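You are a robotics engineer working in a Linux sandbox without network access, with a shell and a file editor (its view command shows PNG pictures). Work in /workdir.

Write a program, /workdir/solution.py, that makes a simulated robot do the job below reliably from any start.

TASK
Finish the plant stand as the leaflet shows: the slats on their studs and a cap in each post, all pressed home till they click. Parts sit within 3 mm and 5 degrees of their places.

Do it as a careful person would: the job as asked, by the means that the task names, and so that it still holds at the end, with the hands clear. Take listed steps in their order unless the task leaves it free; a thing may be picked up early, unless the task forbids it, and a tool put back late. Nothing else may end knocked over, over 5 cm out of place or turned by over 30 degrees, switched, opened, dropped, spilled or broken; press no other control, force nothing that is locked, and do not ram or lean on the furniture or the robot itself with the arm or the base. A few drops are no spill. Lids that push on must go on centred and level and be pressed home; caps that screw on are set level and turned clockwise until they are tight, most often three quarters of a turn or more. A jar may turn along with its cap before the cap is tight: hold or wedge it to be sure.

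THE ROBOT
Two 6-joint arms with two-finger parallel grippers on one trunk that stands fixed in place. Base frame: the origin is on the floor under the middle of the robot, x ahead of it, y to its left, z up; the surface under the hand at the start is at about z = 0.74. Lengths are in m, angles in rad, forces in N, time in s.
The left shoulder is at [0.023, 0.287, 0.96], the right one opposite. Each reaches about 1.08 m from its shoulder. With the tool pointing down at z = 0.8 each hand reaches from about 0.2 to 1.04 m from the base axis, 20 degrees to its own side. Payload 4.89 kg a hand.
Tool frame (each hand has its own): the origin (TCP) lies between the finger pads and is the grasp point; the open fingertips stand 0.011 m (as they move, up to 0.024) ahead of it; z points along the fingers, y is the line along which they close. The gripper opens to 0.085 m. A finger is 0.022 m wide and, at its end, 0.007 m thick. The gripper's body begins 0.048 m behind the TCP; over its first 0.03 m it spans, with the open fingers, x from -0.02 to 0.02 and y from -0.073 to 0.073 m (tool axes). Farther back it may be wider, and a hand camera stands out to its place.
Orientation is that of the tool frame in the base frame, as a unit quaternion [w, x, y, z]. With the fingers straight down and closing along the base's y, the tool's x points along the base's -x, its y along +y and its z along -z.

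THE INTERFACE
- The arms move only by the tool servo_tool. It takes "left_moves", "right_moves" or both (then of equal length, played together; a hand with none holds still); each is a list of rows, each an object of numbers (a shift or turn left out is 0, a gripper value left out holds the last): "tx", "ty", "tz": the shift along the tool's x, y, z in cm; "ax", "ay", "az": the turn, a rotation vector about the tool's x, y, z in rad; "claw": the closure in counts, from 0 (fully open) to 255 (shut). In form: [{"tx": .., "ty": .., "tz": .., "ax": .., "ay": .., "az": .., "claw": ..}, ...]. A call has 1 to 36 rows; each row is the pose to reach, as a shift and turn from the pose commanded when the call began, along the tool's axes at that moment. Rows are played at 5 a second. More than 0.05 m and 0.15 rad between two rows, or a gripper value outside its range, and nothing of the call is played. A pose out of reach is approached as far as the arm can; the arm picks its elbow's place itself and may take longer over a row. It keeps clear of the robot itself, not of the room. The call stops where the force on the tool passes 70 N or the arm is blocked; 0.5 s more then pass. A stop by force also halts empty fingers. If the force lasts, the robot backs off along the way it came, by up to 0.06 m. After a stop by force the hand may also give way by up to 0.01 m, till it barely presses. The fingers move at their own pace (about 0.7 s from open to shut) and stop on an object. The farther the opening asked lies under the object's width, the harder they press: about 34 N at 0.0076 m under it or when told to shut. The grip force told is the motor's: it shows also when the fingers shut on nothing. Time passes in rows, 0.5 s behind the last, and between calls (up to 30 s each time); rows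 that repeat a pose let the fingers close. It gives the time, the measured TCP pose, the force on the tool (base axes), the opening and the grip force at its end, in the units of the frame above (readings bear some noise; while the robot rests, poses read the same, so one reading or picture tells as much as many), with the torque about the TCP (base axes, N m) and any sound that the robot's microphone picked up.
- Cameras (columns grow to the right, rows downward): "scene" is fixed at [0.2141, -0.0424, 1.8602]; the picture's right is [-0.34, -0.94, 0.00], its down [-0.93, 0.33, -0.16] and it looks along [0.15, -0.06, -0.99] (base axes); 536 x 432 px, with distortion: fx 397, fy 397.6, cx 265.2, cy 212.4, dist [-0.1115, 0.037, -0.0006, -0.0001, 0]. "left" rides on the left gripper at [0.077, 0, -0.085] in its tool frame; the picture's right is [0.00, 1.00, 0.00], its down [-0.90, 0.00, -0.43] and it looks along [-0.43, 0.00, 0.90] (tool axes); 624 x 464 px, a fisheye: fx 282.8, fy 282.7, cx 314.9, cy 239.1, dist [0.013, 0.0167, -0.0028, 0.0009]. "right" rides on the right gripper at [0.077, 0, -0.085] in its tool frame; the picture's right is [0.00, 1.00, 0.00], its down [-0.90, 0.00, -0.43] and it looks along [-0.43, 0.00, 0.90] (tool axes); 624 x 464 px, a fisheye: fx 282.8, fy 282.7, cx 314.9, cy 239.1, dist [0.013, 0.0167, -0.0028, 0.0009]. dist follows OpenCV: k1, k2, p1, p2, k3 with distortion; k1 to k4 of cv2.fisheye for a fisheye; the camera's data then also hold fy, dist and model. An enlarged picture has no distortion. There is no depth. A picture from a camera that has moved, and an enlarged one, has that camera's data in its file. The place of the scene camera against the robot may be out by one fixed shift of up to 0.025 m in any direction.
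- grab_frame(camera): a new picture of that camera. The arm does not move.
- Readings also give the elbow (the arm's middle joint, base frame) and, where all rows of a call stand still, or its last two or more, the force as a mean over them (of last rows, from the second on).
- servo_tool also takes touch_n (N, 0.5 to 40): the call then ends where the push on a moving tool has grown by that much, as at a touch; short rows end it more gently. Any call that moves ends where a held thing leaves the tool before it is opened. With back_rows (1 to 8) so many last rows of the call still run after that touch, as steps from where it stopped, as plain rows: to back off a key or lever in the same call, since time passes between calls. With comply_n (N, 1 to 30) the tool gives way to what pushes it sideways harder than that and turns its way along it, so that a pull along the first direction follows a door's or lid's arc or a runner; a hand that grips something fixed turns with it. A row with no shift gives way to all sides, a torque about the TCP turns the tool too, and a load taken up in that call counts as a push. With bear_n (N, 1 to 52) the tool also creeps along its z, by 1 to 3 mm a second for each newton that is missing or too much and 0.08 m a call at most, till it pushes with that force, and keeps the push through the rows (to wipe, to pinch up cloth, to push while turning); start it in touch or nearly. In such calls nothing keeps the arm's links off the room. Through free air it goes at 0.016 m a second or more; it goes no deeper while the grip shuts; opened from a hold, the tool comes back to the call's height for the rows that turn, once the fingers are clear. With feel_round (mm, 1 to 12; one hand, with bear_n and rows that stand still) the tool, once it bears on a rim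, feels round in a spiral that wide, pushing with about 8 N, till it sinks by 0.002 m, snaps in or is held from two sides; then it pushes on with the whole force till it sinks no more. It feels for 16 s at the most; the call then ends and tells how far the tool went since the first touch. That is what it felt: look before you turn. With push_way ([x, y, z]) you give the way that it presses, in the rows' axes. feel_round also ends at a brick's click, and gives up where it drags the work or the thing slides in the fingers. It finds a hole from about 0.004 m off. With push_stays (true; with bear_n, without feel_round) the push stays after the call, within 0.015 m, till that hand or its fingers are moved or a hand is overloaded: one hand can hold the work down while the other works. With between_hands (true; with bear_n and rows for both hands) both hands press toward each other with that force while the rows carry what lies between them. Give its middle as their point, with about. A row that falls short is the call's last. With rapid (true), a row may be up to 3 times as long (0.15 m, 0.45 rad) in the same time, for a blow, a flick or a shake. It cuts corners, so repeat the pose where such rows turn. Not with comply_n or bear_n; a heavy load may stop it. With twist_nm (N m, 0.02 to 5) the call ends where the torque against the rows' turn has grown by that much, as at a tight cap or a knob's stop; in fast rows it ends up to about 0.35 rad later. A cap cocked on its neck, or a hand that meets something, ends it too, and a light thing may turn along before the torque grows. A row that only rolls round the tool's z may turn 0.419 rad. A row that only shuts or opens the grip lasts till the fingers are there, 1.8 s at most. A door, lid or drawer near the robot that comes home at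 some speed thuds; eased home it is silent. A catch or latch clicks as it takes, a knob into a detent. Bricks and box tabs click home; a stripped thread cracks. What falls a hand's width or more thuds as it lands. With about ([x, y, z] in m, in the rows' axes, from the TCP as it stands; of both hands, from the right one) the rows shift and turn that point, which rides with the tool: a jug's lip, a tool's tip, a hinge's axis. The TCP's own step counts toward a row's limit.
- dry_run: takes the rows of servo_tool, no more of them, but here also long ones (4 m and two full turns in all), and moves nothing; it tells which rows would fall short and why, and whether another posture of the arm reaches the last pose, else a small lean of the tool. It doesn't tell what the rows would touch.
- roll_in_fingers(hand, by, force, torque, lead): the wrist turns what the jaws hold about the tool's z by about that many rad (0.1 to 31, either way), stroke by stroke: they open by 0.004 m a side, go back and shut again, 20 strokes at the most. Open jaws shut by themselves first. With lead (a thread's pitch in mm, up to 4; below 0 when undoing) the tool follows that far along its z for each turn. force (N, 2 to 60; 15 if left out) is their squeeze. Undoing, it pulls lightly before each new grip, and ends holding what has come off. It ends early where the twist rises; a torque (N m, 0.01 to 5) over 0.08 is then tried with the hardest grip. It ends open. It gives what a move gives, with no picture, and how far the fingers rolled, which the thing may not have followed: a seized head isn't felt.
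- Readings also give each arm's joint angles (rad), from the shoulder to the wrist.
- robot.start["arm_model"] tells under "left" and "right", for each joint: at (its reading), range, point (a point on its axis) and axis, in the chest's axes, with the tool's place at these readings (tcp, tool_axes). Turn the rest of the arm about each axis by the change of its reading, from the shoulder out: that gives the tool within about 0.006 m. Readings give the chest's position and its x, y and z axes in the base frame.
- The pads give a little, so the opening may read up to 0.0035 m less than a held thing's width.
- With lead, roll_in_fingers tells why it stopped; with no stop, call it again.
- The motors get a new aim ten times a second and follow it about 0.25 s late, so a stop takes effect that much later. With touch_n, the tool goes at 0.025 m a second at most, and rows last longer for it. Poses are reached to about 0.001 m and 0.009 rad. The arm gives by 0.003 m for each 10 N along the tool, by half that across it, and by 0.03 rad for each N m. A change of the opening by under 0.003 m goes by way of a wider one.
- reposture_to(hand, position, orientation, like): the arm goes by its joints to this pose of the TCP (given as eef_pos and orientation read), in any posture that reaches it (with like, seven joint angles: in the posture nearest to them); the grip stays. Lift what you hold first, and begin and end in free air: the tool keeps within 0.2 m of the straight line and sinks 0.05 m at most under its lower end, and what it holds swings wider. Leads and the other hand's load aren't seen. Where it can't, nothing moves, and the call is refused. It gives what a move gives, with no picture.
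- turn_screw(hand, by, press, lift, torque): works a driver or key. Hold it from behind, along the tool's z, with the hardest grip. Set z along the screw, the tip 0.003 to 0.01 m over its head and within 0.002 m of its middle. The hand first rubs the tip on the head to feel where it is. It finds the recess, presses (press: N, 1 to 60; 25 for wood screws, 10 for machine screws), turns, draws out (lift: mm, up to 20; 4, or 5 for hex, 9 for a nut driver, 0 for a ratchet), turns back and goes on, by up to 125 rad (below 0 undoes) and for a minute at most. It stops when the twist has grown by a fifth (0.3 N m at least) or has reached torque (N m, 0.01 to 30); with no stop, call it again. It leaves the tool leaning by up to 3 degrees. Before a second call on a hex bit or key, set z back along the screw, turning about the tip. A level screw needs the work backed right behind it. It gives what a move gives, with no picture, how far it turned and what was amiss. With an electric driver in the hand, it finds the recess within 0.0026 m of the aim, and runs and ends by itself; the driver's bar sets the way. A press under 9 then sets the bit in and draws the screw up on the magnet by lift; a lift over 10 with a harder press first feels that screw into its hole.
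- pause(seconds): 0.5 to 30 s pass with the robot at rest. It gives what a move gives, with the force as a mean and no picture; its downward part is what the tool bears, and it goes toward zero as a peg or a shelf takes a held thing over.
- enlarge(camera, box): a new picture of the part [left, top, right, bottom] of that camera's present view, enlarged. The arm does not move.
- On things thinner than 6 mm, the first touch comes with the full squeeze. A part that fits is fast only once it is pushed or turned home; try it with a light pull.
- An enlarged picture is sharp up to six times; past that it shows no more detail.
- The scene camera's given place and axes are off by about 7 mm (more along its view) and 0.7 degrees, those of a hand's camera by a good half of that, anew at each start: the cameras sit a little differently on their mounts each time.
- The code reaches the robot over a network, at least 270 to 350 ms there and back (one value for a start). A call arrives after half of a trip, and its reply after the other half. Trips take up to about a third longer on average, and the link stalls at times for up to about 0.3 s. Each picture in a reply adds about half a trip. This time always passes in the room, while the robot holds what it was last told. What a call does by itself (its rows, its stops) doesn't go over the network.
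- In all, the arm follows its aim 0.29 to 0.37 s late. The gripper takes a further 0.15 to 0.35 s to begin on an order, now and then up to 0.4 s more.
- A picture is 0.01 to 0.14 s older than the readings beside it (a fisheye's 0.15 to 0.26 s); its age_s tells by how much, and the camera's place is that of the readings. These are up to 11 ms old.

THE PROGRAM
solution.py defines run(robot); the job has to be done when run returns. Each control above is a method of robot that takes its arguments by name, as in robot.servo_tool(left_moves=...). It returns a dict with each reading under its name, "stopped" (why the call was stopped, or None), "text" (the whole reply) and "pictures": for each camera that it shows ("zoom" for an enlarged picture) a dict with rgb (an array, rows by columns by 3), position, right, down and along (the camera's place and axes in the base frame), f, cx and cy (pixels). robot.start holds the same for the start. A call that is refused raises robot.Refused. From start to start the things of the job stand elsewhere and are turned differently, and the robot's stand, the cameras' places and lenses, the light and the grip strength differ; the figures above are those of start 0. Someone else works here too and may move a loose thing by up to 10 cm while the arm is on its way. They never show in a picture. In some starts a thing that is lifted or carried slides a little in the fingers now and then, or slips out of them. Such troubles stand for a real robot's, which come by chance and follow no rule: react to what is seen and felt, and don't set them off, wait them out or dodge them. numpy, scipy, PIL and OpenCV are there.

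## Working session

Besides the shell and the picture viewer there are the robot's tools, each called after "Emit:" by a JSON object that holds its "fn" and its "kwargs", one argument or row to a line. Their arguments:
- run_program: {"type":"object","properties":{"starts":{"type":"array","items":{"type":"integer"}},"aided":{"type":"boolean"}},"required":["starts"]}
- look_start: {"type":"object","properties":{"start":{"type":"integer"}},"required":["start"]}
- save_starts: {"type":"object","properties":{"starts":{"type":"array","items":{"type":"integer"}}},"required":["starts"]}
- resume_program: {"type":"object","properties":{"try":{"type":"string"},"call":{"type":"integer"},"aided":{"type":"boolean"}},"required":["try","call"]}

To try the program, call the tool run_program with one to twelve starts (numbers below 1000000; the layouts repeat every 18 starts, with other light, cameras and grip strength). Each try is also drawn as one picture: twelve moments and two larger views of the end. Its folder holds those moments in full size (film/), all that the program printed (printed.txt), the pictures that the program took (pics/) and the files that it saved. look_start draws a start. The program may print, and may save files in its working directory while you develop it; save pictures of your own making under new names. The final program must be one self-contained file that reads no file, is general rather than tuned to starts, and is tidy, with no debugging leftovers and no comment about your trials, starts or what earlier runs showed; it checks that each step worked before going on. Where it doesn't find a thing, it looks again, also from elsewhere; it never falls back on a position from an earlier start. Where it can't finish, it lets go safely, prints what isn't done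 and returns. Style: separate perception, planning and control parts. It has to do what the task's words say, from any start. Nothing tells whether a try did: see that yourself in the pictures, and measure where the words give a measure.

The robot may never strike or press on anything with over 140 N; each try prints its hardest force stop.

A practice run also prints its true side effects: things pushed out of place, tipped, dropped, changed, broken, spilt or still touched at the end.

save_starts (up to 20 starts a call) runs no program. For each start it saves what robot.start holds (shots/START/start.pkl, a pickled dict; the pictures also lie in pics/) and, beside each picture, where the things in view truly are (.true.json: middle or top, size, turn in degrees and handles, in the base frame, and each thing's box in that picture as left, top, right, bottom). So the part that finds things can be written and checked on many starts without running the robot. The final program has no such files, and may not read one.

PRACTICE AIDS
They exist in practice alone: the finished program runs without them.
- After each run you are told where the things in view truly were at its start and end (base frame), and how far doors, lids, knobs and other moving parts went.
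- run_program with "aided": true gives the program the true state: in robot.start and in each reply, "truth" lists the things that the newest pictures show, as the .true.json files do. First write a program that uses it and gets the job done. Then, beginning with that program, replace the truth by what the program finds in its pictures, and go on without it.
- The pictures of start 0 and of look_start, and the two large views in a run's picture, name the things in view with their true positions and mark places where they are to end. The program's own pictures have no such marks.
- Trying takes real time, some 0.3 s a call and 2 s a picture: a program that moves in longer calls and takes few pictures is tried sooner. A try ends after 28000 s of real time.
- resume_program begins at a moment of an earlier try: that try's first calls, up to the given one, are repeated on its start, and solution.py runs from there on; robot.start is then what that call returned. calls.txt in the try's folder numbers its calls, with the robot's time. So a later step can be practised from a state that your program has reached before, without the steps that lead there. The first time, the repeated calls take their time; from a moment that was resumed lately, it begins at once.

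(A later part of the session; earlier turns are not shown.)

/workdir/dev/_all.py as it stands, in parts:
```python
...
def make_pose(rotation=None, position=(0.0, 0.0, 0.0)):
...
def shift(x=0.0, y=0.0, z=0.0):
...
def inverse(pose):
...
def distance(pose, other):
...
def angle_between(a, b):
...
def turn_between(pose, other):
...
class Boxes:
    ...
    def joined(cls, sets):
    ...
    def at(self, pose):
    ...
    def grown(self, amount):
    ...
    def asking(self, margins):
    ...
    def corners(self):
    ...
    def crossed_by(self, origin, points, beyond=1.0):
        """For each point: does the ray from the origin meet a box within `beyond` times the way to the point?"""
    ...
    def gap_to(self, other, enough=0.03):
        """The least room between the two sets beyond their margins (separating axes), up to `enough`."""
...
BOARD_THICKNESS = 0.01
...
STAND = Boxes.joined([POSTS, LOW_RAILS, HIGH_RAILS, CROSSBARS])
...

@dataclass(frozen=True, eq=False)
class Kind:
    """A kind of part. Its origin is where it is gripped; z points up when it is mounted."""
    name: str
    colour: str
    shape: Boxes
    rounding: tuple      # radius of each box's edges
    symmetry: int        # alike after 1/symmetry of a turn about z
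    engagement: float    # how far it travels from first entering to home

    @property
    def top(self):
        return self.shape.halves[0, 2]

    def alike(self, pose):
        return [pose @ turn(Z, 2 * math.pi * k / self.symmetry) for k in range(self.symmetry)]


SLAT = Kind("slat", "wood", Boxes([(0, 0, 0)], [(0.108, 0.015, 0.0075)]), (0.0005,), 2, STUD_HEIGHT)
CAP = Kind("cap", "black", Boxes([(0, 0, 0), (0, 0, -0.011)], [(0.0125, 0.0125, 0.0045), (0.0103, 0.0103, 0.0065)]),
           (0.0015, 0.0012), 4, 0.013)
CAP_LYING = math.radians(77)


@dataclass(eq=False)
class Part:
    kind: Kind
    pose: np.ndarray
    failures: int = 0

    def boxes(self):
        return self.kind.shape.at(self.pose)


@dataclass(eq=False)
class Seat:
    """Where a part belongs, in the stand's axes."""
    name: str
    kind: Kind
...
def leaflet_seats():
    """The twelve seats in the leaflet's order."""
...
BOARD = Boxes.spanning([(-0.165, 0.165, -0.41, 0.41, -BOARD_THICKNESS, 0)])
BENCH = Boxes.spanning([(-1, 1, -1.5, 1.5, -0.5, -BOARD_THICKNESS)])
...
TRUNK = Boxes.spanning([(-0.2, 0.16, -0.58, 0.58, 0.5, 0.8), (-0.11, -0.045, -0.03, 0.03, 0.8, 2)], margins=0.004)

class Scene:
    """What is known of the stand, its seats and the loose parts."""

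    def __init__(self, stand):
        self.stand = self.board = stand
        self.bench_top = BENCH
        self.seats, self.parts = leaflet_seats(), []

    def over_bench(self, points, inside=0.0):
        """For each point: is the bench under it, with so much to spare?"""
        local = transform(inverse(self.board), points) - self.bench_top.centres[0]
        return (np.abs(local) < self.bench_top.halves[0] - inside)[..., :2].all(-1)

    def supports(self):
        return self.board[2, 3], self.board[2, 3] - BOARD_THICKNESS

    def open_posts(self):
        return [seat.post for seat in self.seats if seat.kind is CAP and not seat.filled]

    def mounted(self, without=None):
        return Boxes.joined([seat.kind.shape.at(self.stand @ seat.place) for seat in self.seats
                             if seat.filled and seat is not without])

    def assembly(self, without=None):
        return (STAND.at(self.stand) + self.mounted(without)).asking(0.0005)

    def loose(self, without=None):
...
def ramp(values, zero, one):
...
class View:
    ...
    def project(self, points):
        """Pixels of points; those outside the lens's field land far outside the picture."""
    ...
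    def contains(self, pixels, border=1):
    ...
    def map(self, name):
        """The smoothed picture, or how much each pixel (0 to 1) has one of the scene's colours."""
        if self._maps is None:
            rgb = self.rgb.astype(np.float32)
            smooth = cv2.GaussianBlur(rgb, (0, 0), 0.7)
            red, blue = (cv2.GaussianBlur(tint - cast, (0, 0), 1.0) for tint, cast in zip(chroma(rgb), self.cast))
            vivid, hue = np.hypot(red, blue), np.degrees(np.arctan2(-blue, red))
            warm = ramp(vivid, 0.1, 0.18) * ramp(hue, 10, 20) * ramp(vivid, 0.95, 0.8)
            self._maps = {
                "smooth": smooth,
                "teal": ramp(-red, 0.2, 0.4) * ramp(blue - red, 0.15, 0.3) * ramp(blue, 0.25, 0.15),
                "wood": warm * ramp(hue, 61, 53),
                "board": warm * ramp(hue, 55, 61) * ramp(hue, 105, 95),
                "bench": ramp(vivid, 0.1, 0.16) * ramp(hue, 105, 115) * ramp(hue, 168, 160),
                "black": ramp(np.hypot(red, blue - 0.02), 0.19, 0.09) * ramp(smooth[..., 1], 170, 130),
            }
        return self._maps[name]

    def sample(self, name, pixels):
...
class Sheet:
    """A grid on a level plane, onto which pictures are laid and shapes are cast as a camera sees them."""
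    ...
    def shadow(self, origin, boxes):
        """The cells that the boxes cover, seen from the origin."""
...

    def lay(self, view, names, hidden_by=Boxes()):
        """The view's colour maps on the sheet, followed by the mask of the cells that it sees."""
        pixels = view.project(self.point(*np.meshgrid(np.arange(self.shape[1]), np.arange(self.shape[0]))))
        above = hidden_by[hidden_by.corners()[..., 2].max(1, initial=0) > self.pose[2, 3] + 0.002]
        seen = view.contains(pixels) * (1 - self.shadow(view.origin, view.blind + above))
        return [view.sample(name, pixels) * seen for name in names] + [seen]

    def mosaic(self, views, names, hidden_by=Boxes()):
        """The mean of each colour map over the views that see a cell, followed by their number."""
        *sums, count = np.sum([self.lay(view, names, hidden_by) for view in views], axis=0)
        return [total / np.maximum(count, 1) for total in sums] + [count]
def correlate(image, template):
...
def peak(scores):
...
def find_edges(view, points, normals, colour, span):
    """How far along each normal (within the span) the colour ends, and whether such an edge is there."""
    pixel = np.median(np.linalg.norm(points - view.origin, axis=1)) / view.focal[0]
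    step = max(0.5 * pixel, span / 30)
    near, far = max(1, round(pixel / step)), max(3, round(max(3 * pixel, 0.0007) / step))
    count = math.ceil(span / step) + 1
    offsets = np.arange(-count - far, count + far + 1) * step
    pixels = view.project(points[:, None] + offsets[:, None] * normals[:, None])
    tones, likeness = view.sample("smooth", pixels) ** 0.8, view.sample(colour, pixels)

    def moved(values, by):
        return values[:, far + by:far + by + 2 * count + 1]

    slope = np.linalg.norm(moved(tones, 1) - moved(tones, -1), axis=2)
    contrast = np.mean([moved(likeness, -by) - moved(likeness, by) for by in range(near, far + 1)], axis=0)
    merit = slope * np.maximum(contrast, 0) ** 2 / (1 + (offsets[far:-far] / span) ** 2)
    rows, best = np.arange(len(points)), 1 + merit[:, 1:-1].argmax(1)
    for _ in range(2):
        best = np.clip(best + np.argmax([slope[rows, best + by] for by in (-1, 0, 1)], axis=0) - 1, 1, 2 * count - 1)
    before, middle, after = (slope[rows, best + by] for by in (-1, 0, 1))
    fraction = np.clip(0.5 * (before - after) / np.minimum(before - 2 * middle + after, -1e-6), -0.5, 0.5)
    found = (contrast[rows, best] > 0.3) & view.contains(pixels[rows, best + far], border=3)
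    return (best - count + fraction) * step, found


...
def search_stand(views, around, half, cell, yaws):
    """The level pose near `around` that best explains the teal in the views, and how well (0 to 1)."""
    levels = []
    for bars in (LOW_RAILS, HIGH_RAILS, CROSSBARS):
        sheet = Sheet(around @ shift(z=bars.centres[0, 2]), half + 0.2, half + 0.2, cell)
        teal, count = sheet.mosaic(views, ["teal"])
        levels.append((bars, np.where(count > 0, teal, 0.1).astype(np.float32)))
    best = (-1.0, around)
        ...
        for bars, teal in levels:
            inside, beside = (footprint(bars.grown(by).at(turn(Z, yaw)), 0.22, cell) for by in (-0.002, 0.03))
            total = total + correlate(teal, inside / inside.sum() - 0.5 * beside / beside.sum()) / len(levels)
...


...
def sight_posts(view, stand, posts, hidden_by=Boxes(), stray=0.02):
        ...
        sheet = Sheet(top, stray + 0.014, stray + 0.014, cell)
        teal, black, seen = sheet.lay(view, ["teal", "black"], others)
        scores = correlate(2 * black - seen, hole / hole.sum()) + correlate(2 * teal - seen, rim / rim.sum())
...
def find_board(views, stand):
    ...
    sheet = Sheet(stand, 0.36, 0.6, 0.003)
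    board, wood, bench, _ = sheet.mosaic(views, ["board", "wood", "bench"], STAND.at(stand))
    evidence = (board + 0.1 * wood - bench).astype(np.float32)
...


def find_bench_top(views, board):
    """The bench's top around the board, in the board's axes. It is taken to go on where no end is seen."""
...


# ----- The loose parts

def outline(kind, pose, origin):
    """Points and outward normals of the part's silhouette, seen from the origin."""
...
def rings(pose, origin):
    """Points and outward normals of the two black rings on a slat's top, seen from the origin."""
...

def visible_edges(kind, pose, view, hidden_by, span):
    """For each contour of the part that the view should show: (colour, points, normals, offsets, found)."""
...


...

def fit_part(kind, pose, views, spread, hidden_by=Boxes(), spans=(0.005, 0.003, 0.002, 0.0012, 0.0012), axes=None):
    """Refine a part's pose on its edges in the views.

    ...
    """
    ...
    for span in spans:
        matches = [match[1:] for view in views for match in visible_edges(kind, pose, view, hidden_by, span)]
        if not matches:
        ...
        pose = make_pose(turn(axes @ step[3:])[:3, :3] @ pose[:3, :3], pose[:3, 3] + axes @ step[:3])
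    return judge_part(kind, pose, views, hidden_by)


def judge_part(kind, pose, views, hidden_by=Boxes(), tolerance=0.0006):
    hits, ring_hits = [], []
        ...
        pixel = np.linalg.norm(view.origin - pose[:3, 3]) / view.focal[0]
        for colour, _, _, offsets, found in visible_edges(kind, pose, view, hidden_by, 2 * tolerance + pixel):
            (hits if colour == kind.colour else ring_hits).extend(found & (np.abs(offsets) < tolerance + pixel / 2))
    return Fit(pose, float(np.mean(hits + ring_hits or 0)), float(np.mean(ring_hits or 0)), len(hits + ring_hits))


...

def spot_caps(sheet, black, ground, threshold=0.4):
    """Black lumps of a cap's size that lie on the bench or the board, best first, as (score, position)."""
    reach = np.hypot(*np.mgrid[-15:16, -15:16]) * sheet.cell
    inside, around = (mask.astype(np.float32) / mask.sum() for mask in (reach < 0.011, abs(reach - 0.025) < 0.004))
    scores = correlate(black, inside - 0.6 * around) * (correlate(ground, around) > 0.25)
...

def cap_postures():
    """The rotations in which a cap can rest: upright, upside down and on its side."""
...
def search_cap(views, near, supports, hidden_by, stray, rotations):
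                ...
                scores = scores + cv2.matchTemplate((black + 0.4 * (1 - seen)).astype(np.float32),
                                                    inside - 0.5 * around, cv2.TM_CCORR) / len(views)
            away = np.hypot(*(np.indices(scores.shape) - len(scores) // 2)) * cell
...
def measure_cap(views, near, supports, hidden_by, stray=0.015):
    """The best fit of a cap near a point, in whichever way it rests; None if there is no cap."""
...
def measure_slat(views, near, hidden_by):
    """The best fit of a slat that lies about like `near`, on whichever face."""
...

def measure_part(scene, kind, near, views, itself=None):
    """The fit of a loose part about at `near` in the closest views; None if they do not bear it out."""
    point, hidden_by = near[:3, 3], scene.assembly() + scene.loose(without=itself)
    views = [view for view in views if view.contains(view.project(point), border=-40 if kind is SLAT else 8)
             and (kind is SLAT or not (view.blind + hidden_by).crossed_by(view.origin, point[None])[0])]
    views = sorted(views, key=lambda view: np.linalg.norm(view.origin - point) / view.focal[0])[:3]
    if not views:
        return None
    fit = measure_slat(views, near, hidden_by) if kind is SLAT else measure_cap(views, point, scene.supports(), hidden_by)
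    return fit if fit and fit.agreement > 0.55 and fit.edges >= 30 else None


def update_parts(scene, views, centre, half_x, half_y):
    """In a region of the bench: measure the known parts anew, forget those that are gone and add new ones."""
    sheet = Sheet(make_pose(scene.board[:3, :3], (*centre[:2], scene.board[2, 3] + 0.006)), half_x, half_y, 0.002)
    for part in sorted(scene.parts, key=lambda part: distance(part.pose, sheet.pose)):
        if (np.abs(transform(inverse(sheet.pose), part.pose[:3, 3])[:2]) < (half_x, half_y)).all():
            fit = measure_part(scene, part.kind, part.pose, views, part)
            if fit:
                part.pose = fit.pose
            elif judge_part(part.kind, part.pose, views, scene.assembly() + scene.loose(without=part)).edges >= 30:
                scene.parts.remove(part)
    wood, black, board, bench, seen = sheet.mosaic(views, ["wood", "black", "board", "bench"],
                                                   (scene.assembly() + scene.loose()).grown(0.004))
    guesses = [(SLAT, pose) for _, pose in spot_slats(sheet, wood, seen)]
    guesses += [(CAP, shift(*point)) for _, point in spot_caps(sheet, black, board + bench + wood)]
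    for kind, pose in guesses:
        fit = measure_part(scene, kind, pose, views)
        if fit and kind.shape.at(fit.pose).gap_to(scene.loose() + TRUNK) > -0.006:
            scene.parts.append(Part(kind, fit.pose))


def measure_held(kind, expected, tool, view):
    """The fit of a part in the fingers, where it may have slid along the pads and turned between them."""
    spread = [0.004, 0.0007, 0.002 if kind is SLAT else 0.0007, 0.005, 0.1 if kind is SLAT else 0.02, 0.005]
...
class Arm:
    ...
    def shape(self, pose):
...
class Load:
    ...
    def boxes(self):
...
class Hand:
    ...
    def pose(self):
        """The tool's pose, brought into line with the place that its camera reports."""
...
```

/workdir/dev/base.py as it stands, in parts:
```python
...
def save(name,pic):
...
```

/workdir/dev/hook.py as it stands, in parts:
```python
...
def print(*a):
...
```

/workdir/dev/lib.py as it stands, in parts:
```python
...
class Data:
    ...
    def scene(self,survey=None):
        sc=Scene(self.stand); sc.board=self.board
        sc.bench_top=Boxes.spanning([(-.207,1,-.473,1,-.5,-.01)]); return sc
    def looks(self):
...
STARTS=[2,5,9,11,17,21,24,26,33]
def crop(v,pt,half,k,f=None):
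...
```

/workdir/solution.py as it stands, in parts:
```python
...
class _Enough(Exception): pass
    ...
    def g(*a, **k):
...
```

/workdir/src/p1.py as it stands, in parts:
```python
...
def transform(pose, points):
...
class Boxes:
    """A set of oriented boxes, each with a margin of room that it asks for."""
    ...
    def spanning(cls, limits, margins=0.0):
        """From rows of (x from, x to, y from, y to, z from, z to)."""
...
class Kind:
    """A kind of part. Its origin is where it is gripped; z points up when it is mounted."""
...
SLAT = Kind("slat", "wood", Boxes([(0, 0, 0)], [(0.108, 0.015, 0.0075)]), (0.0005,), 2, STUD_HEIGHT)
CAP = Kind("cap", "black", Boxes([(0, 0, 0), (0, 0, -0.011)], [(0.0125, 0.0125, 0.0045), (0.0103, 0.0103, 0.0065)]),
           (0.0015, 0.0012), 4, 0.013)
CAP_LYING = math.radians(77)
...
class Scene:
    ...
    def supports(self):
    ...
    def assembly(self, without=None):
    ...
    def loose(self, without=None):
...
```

```bash
cd /workdir; python3 - <<'EOF'
import re
s=open('src/p1.py').read()
s=s.replace('''CAP = Kind("cap", "black", Boxes([(0, 0, 0), (0, 0, -0.011)], [(0.0125, 0.0125, 0.0045), (0.0103, 0.0103, 0.0065)]),
           (0.0015, 0.0012), 4, 0.013)''','''CAP = Kind("cap", "black", Boxes.spanning([(-half, half, -half, half, low, high) for half, low, high in (
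    (0.0125, -0.0045, 0.0045), (0.0102, -0.0145, -0.0045), (0.0084, -0.0175, -0.0125))]), (0.0015, 0.0012, 0.0008), 4, 0.013)''')
open('src/p1.py','w').write(s)
EOF
cat > dev/b5.py <<'EOF'
from lib import *
ims=[]
for s in (9,21,11,33):
    D=Data(s); sc=D.scene(); n=0
    for part,V in D.looks():
        if part.kind is SLAT or (part.pose[2,2]>.9 and n>0): continue
        n+=1
        sc.parts=[p for p in D.parts if p is not part]
        f=measure_cap(V,part.pose[:3,3],sc.supports(),sc.assembly()+sc.loose())
        for v in V:
            im,pr=crop(v,transform(f.pose,(0,0,-.0065)),.022,460); im=(255*np.clip(im/180,0,1)**.7).astype(np.uint8)
            for u in pr(outline(CAP,f.pose,v.origin)[0]): cv2.circle(im,tuple(np.round(u).astype(int)),1,(255,0,0),-1)
            ims.append(im)
ims=ims[:12]
while len(ims)%4: ims.append(ims[0]*0)
Image.fromarray(np.vstack([np.hstack(ims[i:i+4]) for i in range(0,len(ims),4)])).save('/tmp/a.png')
EOF
python3 dev/b5.py
```

```text
(no output)
```

View /tmp/a.png

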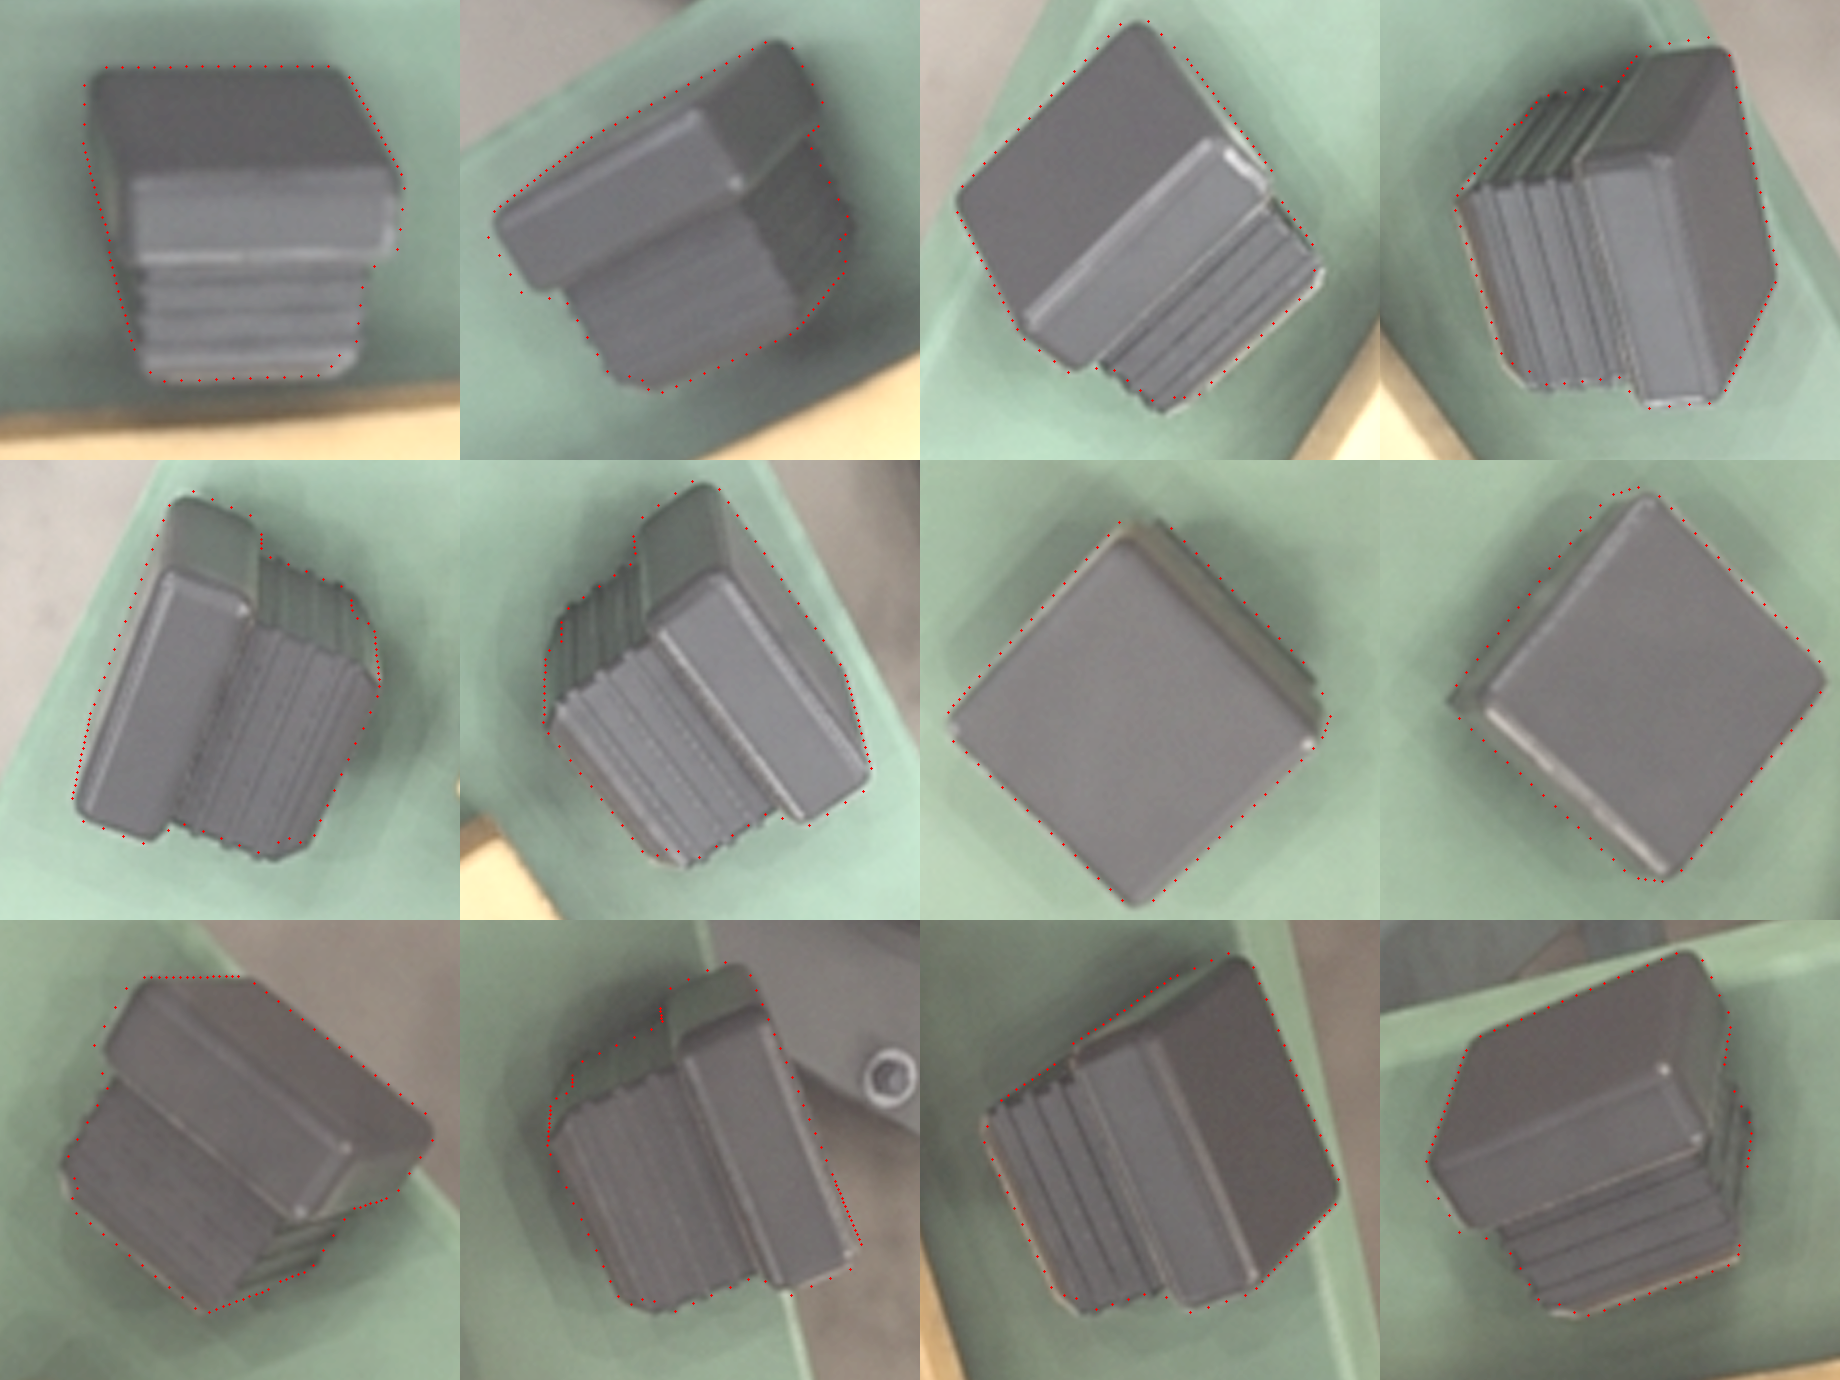

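```bash
cd /workdir; cp -r src /tmp/src_v1; python3 - <<'EOF'
s=open('src/p1.py').read()
a=s.index('CAP = Kind('); b=s.index('CAP_LYING')
s=s[:a]+'''CAP_LAYERS = ((0.0125, -0.0045, 0.0045), (0.0102, -0.0145, -0.003), (0.0095, -0.0175, -0.0125))
CAP = Kind("cap", "black", Boxes.spanning([(-half, half, -half, half, low, high) for half, low, high in CAP_LAYERS]),
           (0.002, 0.0012, 0.0012), 4, 0.013)
'''+s[b:]
s=s.replace('''class Scene:
    """What is known of the stand, its seats and the loose parts."""

    def __init__(self, stand):
        self.stand = self.board = stand
        self.bench_top = BENCH
        self.seats, self.parts = leaflet_seats(), []

    def over_bench(self, points, inside=0.0):
        """For each point: is the bench under it, with so much to spare?"""
        local = transform(inverse(self.board), points) - self.bench_top.centres[0]
        return (np.abs(local) < self.bench_top.halves[0] - inside)[..., :2].all(-1)
''','''@dataclass
class Surroundings:
    """What can hide a thing from a camera, and what has the thing's colour and so spoils it even from behind."""
    screens: Boxes = Boxes()
    alike: Boxes = Boxes()

    def blocking(self, eye):
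        """All of it as screens: what is alike is shrunk toward the eye, where it covers the same rays."""
        alike = self.alike
        return self.screens + Boxes(eye + 0.1 * (alike.centres - eye), 0.1 * alike.halves, alike.axes)


class Scene:
    """What is known of the stand, its seats and the loose parts."""

    def __init__(self, stand):
        self.stand = self.board = stand
        self.bench_limits = np.array([[-1.0, 1.0], [-1.5, 1.5]])
        self.seats, self.parts, self.leads = leaflet_seats(), [], []

    def inside_bench(self, points):
        """How far inside the bench's edges the points are."""
        local = transform(inverse(self.board), points)[..., :2]
        return np.minimum(local - self.bench_limits[:, 0], self.bench_limits[:, 1] - local).min(-1)

    def off_bench(self):
        """Thin slabs, level with the bench, through which one looks past it at the floor."""
        (near, far), (right, left) = self.bench_limits
        spans = ((-2, near, -2, 2), (far, 2, -2, 2), (-2, 2, -2, right), (-2, 2, left, 2))
        return Boxes.spanning([(*span, -BOARD_THICKNESS - 0.001, -BOARD_THICKNESS) for span in spans]).at(self.board)

    def surroundings(self, kind, without=None):
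        alike = [part.boxes() for part in self.parts if part.kind is kind and part is not without]
        alike += [self.seated(seat) for seat in self.seats if seat.kind is kind and seat.filled]
        if kind is CAP:
            alike.append(self.off_bench())
        return Surroundings(self.assembly() + self.loose(without), Boxes.joined(alike).grown(0.0015))
''')
s=s.replace('''    def mounted(self, without=None):
        return Boxes.joined([seat.kind.shape.at(self.stand @ seat.place) for seat in self.seats
                             if seat.filled and seat is not without])

    def assembly(self, without=None):
        return (STAND.at(self.stand) + self.mounted(without)).asking(0.0005)
''','''    def seated(self, seat):
        return seat.kind.shape.at(self.stand @ seat.place)

    def mounted(self):
        return Boxes.joined([self.seated(seat) for seat in self.seats if seat.filled])

    def assembly(self):
        return (STAND.at(self.stand) + self.mounted()).asking(0.0005)
''')
open('src/p1.py','w').write(s)

s=open('src/p2.py').read()
s=s.replace('''            self._maps = {
                "smooth": smooth,
                "teal": ramp(-red, 0.2, 0.4) * ramp(blue - red, 0.15, 0.3) * ramp(blue, 0.25, 0.15),
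                "wood": warm * ramp(hue, 61, 53),
                "board": warm * ramp(hue, 55, 61) * ramp(hue, 105, 95),
                "bench": ramp(vivid, 0.1, 0.16) * ramp(hue, 105, 115) * ramp(hue, 168, 160),
                "black": ramp(np.hypot(red, blue - 0.02), 0.19, 0.09) * ramp(smooth[..., 1], 170, 130),
            }''','''            dark = ramp(smooth[..., 1], 170, 130)
            self._maps = {
                "smooth": smooth,
                "teal": ramp(-red, 0.2, 0.4) * ramp(blue - red, 0.15, 0.3) * ramp(blue, 0.25, 0.15),
                "wood": warm * ramp(hue, 59, 51),
                "board": warm * ramp(hue, 53, 59) * ramp(hue, 105, 95),
                "bench": ramp(vivid, 0.1, 0.16) * ramp(hue, 105, 115) * ramp(hue, 168, 160),
                "black": ramp(np.hypot(red, blue - 0.02), 0.19, 0.09) * dark,
                "ruddy": 2.7 * ramp(red, 0.11, 0.43),
                "dull": 1.7 * ramp(vivid, 0.33, 0.03) * dark,
            }''')
s=s.replace('''        """The smoothed picture, or how much each pixel (0 to 1) has one of the scene's colours."""''','''        """The smoothed picture, how much each pixel has one of the scene's colours (0 to 1), or a tint.

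        Tints (ruddy, dull) rise steadily toward a part's colour, so that its edges show against a like background.
        """''')
s=s.replace('''    def lay(self, view, names, hidden_by=Boxes()):
        """The view's colour maps on the sheet, followed by the mask of the cells that it sees."""
        pixels = view.project(self.point(*np.meshgrid(np.arange(self.shape[1]), np.arange(self.shape[0]))))
        above = hidden_by[hidden_by.corners()[..., 2].max(1, initial=0) > self.pose[2, 3] + 0.002]
        seen = view.contains(pixels) * (1 - self.shadow(view.origin, view.blind + above))
        return [view.sample(name, pixels) * seen for name in names] + [seen]

    def mosaic(self, views, names, hidden_by=Boxes()):
        """The mean of each colour map over the views that see a cell, followed by their number."""
        *sums, count = np.sum([self.lay(view, names, hidden_by) for view in views], axis=0)''','''    def lay(self, view, names, around=Surroundings()):
        """The view's colour maps on the sheet, followed by the mask of the cells that it sees."""
        pixels = view.project(self.point(*np.meshgrid(np.arange(self.shape[1]), np.arange(self.shape[0]))))
        above = around.screens[around.screens.corners()[..., 2].max(1, initial=0) > self.pose[2, 3] + 0.002]
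        seen = view.contains(pixels) * (1 - self.shadow(view.origin, view.blind + above + around.alike))
        return [view.sample(name, pixels) * seen for name in names] + [seen]

    def mosaic(self, views, names, around=Surroundings()):
        """The mean of each colour map over the views that see a cell, followed by their number."""
        *sums, count = np.sum([self.lay(view, names, around) for view in views], axis=0)''')
s=s.replace('merit = slope * np.maximum(contrast, 0) ** 2 /','merit = slope * np.clip(contrast, 0, 1) ** 2 /')
s=s.replace('sheet.lay(view, ["teal", "black"], others)','sheet.lay(view, ["teal", "black"], Surroundings(others))')
s=s.replace('["board", "wood", "bench"], STAND.at(stand))','["board", "wood", "bench"], Surroundings(STAND.at(stand)))')
a=s.index('def find_bench_top'); b=s.index('# ----- The loose parts')
s=s[:a]+'''def find_bench_limits(views, board):
    """From where to where the bench reaches along the board's x and y. It is taken to go on where no end is seen."""
    sheet = Sheet(board @ shift(z=-BOARD_THICKNESS), 0.3, 0.6, 0.002)
    black, _ = sheet.mosaic(views, ["black"])
    limits = []
    for axis, half in enumerate(BOARD.halves[0, :2]):
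        middle, band = sheet.half[1 - axis], round(BOARD.halves[0, 1 - axis] / sheet.cell)
        floor = np.median(np.moveaxis(black, axis, 0)[middle - band:middle + band], axis=0)
        places = (np.arange(len(floor)) - sheet.half[axis]) * sheet.cell
        limits.append([way * (way * places[(way * places > half) & (floor > 0.3)]).min(initial=1.0) for way in (-1, 1)])
    return np.array(limits)


'''+s[b:]
a=s.index('def visible_edges'); b=s.index('@dataclass\nclass Fit')
s=s[:a]+'''def visible_edges(kind, pose, view, around, span):
    """For each contour of the part that the view should show: (is it a ring, points, normals, offsets, found)."""
    contours = [(False, around.blocking(view.origin), *outline(kind, pose, view.origin))]
    if kind is SLAT:
        points, normals = rings(pose, view.origin)
        contours.append((True, around.screens, points, -normals))
    for is_ring, screens, points, normals in contours:
        clear = view.contains(view.project(points), border=4) & ~(view.blind + screens).crossed_by(view.origin, points)
        if clear.sum() >= 3:
            points, normals = points[clear], normals[clear]
            yield is_ring, points, normals, *find_edges(view, points, normals, kind.tint, span)


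'''+s[b:]
s=s.replace('def fit_part(kind, pose, views, spread, hidden_by=Boxes(),','def fit_part(kind, pose, views, spread, around=Surroundings(),')
s=s.replace('visible_edges(kind, pose, view, hidden_by, span)]','visible_edges(kind, pose, view, around, span)]')
s=s.replace('return judge_part(kind, pose, views, hidden_by)','return judge_part(kind, pose, views, around)')
s=s.replace('def judge_part(kind, pose, views, hidden_by=Boxes(), tolerance=0.0006):','def judge_part(kind, pose, views, around=Surroundings(), tolerance=0.0006):')
s=s.replace('''        for colour, _, _, offsets, found in visible_edges(kind, pose, view, hidden_by, 2 * tolerance + pixel):
            (hits if colour == kind.colour else ring_hits)''','''        for is_ring, _, _, offsets, found in visible_edges(kind, pose, view, around, 2 * tolerance + pixel):
            (ring_hits if is_ring else hits)''')
a=s.index('def spot_caps'); b=s.index('def measure_held')
mid=s[a:b].replace('hidden_by','around').replace('inside, around = ','inside, beside = ').replace('inside - 0.5 * around','inside - 0.5 * beside')
s=s[:a]+mid+s[b:]
a=s.index('def spot_caps'); b=s.index('def cap_postures')
s=s[:a]+'''def spot_caps(sheet, black, seen, threshold=0.4):
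    """Black lumps of a cap's size in a mosaic, best first, as (score, pose without a turn)."""
    reach = np.hypot(*np.mgrid[-15:16, -15:16]) * sheet.cell
    inside, beside = (mask.astype(np.float32) / mask.sum() for mask in (reach < 0.011, abs(reach - 0.025) < 0.004))
    scores = correlate(np.where(seen > 0, black, 0.2).astype(np.float32), inside - 0.9 * beside)
    found = []
    while len(found) < 12:
        score, column, row = peak(scores)
        if score < threshold:
            break
        found.append((score, shift(*sheet.point(column, row))))
        cv2.circle(scores, (column, row), round(0.022 / sheet.cell), 0, -1)
    return found


'''+s[b:]
a=s.index('\ndef measure_part'); b=s.index('def measure_held')
s=s[:a]+'''def measure_part(scene, kind, near, views, itself=None):
    """The fit of a loose part about at `near` in the closest views; None if they do not bear it out."""
    point, around = near[:3, 3], scene.surroundings(kind, without=itself)
    views = [view for view in views if view.contains(view.project(point), border=-40 if kind is SLAT else 8)
             and (kind is SLAT or not (view.blind + around.screens).crossed_by(view.origin, point[None])[0])]
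    views = sorted(views, key=lambda view: np.linalg.norm(view.origin - point) / view.focal[0])[:3]
    if not views:
        return None
    fit = measure_slat(views, near, around) if kind is SLAT else measure_cap(views, point, scene.supports(), around)
    return fit if fit and fit.agreement > 0.55 and fit.edges >= 30 else None


def update_parts(scene, views, centre, half_x, half_y):
    """In a region of the bench: measure the known parts anew, forget those that are gone and add new ones."""
    sheet = Sheet(make_pose(scene.board[:3, :3], (*centre[:2], scene.board[2, 3] + 0.006)), half_x, half_y, 0.002)
    for part in sorted(scene.parts, key=lambda part: distance(part.pose, sheet.pose)):
        if (np.abs(transform(inverse(sheet.pose), part.pose[:3, 3])[:2]) < (half_x, half_y)).all():
            fit = measure_part(scene, part.kind, part.pose, views, part)
            if fit:
                part.pose = fit.pose
            elif judge_part(part.kind, part.pose, views, scene.surroundings(part.kind, part)).edges >= 30:
                scene.parts.remove(part)
    for kind, spot in (SLAT, spot_slats), (CAP, spot_caps):
        around = scene.surroundings(kind)
        around.screens = around.screens.grown(0.004)
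        for score, pose in spot(sheet, *sheet.mosaic(views, [kind.colour], around)):
            fit = measure_part(scene, kind, pose, views)
            if fit and kind.shape.at(fit.pose).gap_to(scene.loose() + TRUNK) > -0.006:
                scene.parts.append(Part(kind, fit.pose))
            else:
                scene.leads.append((score, kind, pose))


'''+s[b:]
open('src/p2.py','w').write(s)
s=open('src/p1.py').read()
s=s.replace('''    colour: str
    shape''','''    colour: str
    tint: str
    shape''').replace('Kind("slat", "wood", ','Kind("slat", "wood", "ruddy", ').replace('Kind("cap", "black", ','Kind("cap", "black", "dull", ')
open('src/p1.py','w').write(s)
s=open('dev/lib.py').read()
s=s.replace("sc.bench_top=Boxes.spanning([(-.207,1,-.473,1,-.5,-.01)]); return sc","sc.bench_limits=np.array([[-.207,1],[-.473,1]]); return sc")
s+='''
def perr(kind,pose,parts):
    """error against the nearest true part: centre (mm), yaw or axis (deg)"""
    off=(0,0,-.0065 if kind is CAP else 0); P=[p for p in parts if p.kind is kind]
    t=min(P,key=lambda p:np.linalg.norm(transform(p.pose,off)-transform(pose,off)))
    d=(transform(pose,off)-transform(t.pose,off))*1000
    tilt=np.degrees(angle_between(pose[:3,2],Z)-angle_between(t.pose[:3,2],Z))
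    yaw=min(np.degrees(turn_between(pose,a)) for a in kind.alike(t.pose)) if t.pose[2,2]>.99 else 0
    return t,d,tilt,yaw
'''
open('dev/lib.py','w').write(s)
EOF
cat > dev/b6.py <<'EOF'
from lib import *
# survey benchmark
for s in [int(a) for a in sys.argv[1:]] or STARTS:
    D=Data(s); V=D.views(0,D.marks[0][1]); sc=Scene(D.stand); sc.board=D.board; t=time.time()
    sc.bench_limits=find_bench_limits(V,sc.board)
    update_parts(sc,V,sc.board[:3,3],.3,.6)
    got=[perr(p.kind,p.pose,D.parts) for p in sc.parts]
    bad=[(p.kind.name,p.pose[:3,3].round(3),g[1].round(1),round(g[2]),round(g[3])) for p,g in zip(sc.parts,got) if np.abs(g[1]).max()>2 or abs(g[2])>5 or g[3]>4]
    miss=[(p.kind.name,p.pose[:3,3].round(3),round(p.pose[2,2],1)) for p in D.parts if all(g[0] is not p or np.abs(g[1]).max()>15 for g in got)]
    print(s,sc.bench_limits.ravel().round(3),len(sc.parts),'rms%.1f'%np.sqrt(np.median([g[1]@g[1] for g in got])),'%.0fs'%(time.time()-t))
    for b in bad: print('    bad',*b)
    for b in miss: print('    miss',*b)
    print('    leads',[(round(l[0],2),l[1].name,*l[2][:2,3].round(2).tolist()) for l in sc.leads])
EOF
cat > dev/b7.py <<'EOF'
from lib import *
import _all
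# close-up benchmark
A={SLAT:[],CAP:[]}
for s in [int(a) for a in sys.argv[1:]] or STARTS:
    D=Data(s); sc=D.scene(); line=[]
    for part,V in D.looks():
        sc.parts=[p for p in D.parts if p is not part]; ar=sc.surroundings(part.kind)
        near=shift(.002,-.002,0)@part.pose
        f=measure_cap(V,near[:3,3],sc.supports(),ar) if part.kind is CAP else measure_slat(V,near,ar)
        if f is None: line.append('None'); continue
        _,d,tilt,yaw=perr(part.kind,f.pose,[part]); A[part.kind].append([f.agreement,*d,tilt,yaw])
        line.append('%s%s%.2f'%(part.kind.name[0],'L' if part.pose[2,2]<.9 else '',f.agreement)+('/%.2f'%f.ring_agreement if part.kind is SLAT else '')+(' !%s t%.0f y%.0f n%d'%(d.round(1),tilt,yaw,f.edges) if np.abs(d).max()>1.5 or abs(tilt)>4 or yaw>4 else ''))
    print(s,' | '.join(line))
for k,a in A.items(): a=np.array(a); print(k.name,np.median(a,0).round(2),np.percentile(np.abs(a),90,axis=0).round(2))
EOF
(python3 dev/b6.py > /tmp/b6.txt 2>&1 &) ; python3 dev/b7.py; sleep 45; cat /tmp/b6.txt
```

```text
2 s0.89/1.00 | s0.90/1.00 | c0.85 | c0.93 | cL0.83 | cL0.78 | c0.89 | c0.72
5 s0.96/1.00 | s0.80/1.00 | c0.81 | c0.64 | c0.81 | cL0.65 | cL0.86 | cL0.58
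9 s0.95/0.98 | s0.92/1.00 | cL0.85 | c0.77 | c0.98 | c0.82 | c0.88 | c0.87
11 s0.87/1.00 | s1.00/1.00 ![ 0.5 -0.6 -0.9] t28 y28 n332 | c0.99 | c0.92 | c0.88 | cL0.69 | c0.74 | cL0.81
17 s0.88/0.98 | s0.84/1.00 ![0.1 0.3 0.2] t5 y5 n332 | c0.99 | cL0.70 | cL0.52 | c0.87 | c0.76 | c0.88
21 s0.91/1.00 | s0.90/1.00 | cL0.76 | c0.78 | c0.88 | c0.89 | c0.83 | cL0.81
24 s0.88/1.00 | s0.97/0.99 ![-0.2  1.2 -0.5] t14 y14 n314 | cL0.92 | c0.76 | c0.90 | c0.93 | c0.86 | c0.88
26 s0.95/1.00 | s0.89/1.00 | cL0.63 | c0.98 | c0.73 | c0.87 | c0.91 | c0.81
33 s0.90/0.99 | s0.93/1.00 | c0.89 | c0.83 | c0.85 | c0.88 | c0.89 | c0.89
slat [0.9  0.04 0.19 0.26 0.37 0.37] [0.97 0.61 0.82 0.76 7.83 7.84]
cap [ 0.85 -0.02  0.04 -0.64  0.01  0.18] [0.92 0.81 0.92 1.14 0.03 0.65]
```

```bash
sleep 20; cat /tmp/b6.txt
```

```text
(no output)
```

```bash
sleep 30; cat /tmp/b6.txt; ps aux | grep b6 | head -3
```

```text
2 [-0.208  1.    -0.47   1.   ] 12 rms1.1 12s
    bad slat [0.539 0.365 0.758] [-0.9 -0.2  0.8] 4 4
    bad cap [ 0.621 -0.436  0.755] [ 0.  -1.2 -2. ] 0 0
    bad cap [0.574 0.434 0.755] [-0.3  0.8 -2.1] 0 1
    leads [(0.53, 'slat', 0.58, 0.3), (0.51, 'slat', 0.52, 0.3), (0.51, 'slat', 0.51, -0.32), (0.53, 'cap', 0.62, 0.52), (0.46, 'cap', 0.7, 0.13)]
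5 [-0.206  1.    -0.47   1.   ] 12 rms1.0 12s
    bad cap [ 0.258 -0.264  0.753] [ 2.9  0.4 -0.4] 0 0
    leads [(0.6, 'slat', 0.53, 0.3), (0.6, 'slat', 0.53, 0.3), (0.59, 'slat', 0.46, 0.3), (0.43, 'cap', 0.65, -0.21)]
9 [-0.208  1.    -0.472  1.   ] 12 rms0.8 12s
    bad slat [ 0.538 -0.356  0.754] [-2.  -0.5 -3.5] 3 3
    bad slat [ 0.54  -0.485  0.757] [-0.3  0.4 -0.2] 4 4
    leads [(0.52, 'slat', 0.51, -0.42), (0.51, 'slat', 0.57, -0.42), (0.5, 'slat', 0.54, -0.42)]
11 [-0.206  1.    -0.47   0.544] 12 rms1.5 13s
    bad slat [ 0.478 -0.45   0.753] [ 0.3 -1.  -0.9] 32 32
    bad slat [0.903 0.067 0.758] [ 0.6 -0.4  0.7] 9 9
    bad slat [0.948 0.113 0.757] [-0.  -0.1  0.3] 5 5
    leads [(0.57, 'slat', 0.93, 0.13), (0.57, 'slat', 0.98, 0.08), (0.56, 'slat', 0.93, 0.14), (0.42, 'cap', 0.82, -0.24)]
17 [-0.206  1.    -0.47   0.544] 12 rms1.2 13s
    bad slat [0.488 0.286 0.753] [-2.1  1.2 -3.7] 1 1
    bad slat [0.49  0.415 0.756] [ 0.1  0.2 -1. ] 11 11
    bad cap [0.259 0.175 0.745] [-3.5 -0.5 -0.6] 103 0
    leads [(0.64, 'slat', 0.51, -0.3), (0.6, 'slat', 0.46, 0.35), (0.6, 'slat', 0.53, 0.36), (0.49, 'cap', 0.66, 0.12), (0.46, 'cap', 0.66, 0.2), (0.44, 'cap', 0.66, 0.15)]
21 [-0.206  1.    -0.472  1.   ] 12 rms0.9 13s
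    bad slat [0.69  0.52  0.754] [0.3 0.1 0.1] 11 11
    bad slat [ 0.639 -0.286  0.757] [-0.6 -0.9  0. ] 8 8
    leads [(0.52, 'slat', 0.61, -0.22), (0.51, 'slat', 0.61, -0.22), (0.51, 'slat', 0.68, -0.22)]
24 [-0.206  1.    -0.47   0.542] 12 rms1.4 12s
    bad slat [ 0.369 -0.348  0.753] [-0.9  1.1 -0.5] 7 7
    leads [(0.54, 'slat', 0.97, 0.12), (0.52, 'slat', 0.5, -0.34), (0.51, 'slat', 0.54, -0.31)]
26 [-0.206  1.    -0.468  1.   ] 11 rms1.0 12s
    bad slat [0.539 0.237 0.757] [-0.8  2.5 -0.4] 11 11
    bad cap [ 0.462 -0.47   0.752] [ 2.6  0.7 -0.5] 77 77
    miss cap [0.325 0.195 0.753] 0.2
    leads [(0.59, 'slat', 0.53, -0.31), (0.58, 'slat', 0.57, -0.32), (0.57, 'slat', 0.61, -0.32), (0.89, 'cap', 0.32, 0.19)]
33 [-0.206  1.    -0.472  0.546] 12 rms1.1 14s
    bad slat [ 0.888 -0.335  0.757] [-1.7 -0.5  0.4] 6 6
    bad slat [ 0.888 -0.27   0.756] [-2.  -0.4 -0.8] 4 4
    leads [(0.59, 'slat', 0.85, -0.28), (0.58, 'slat', 0.9, -0.3), (0.57, 'slat', 0.89, -0.26), (0.44, 'cap', 1.05, 0.07)]
agent    10921  0.0  0.0   4320  2660 ?        S    23:07   0:00 grep b6
```

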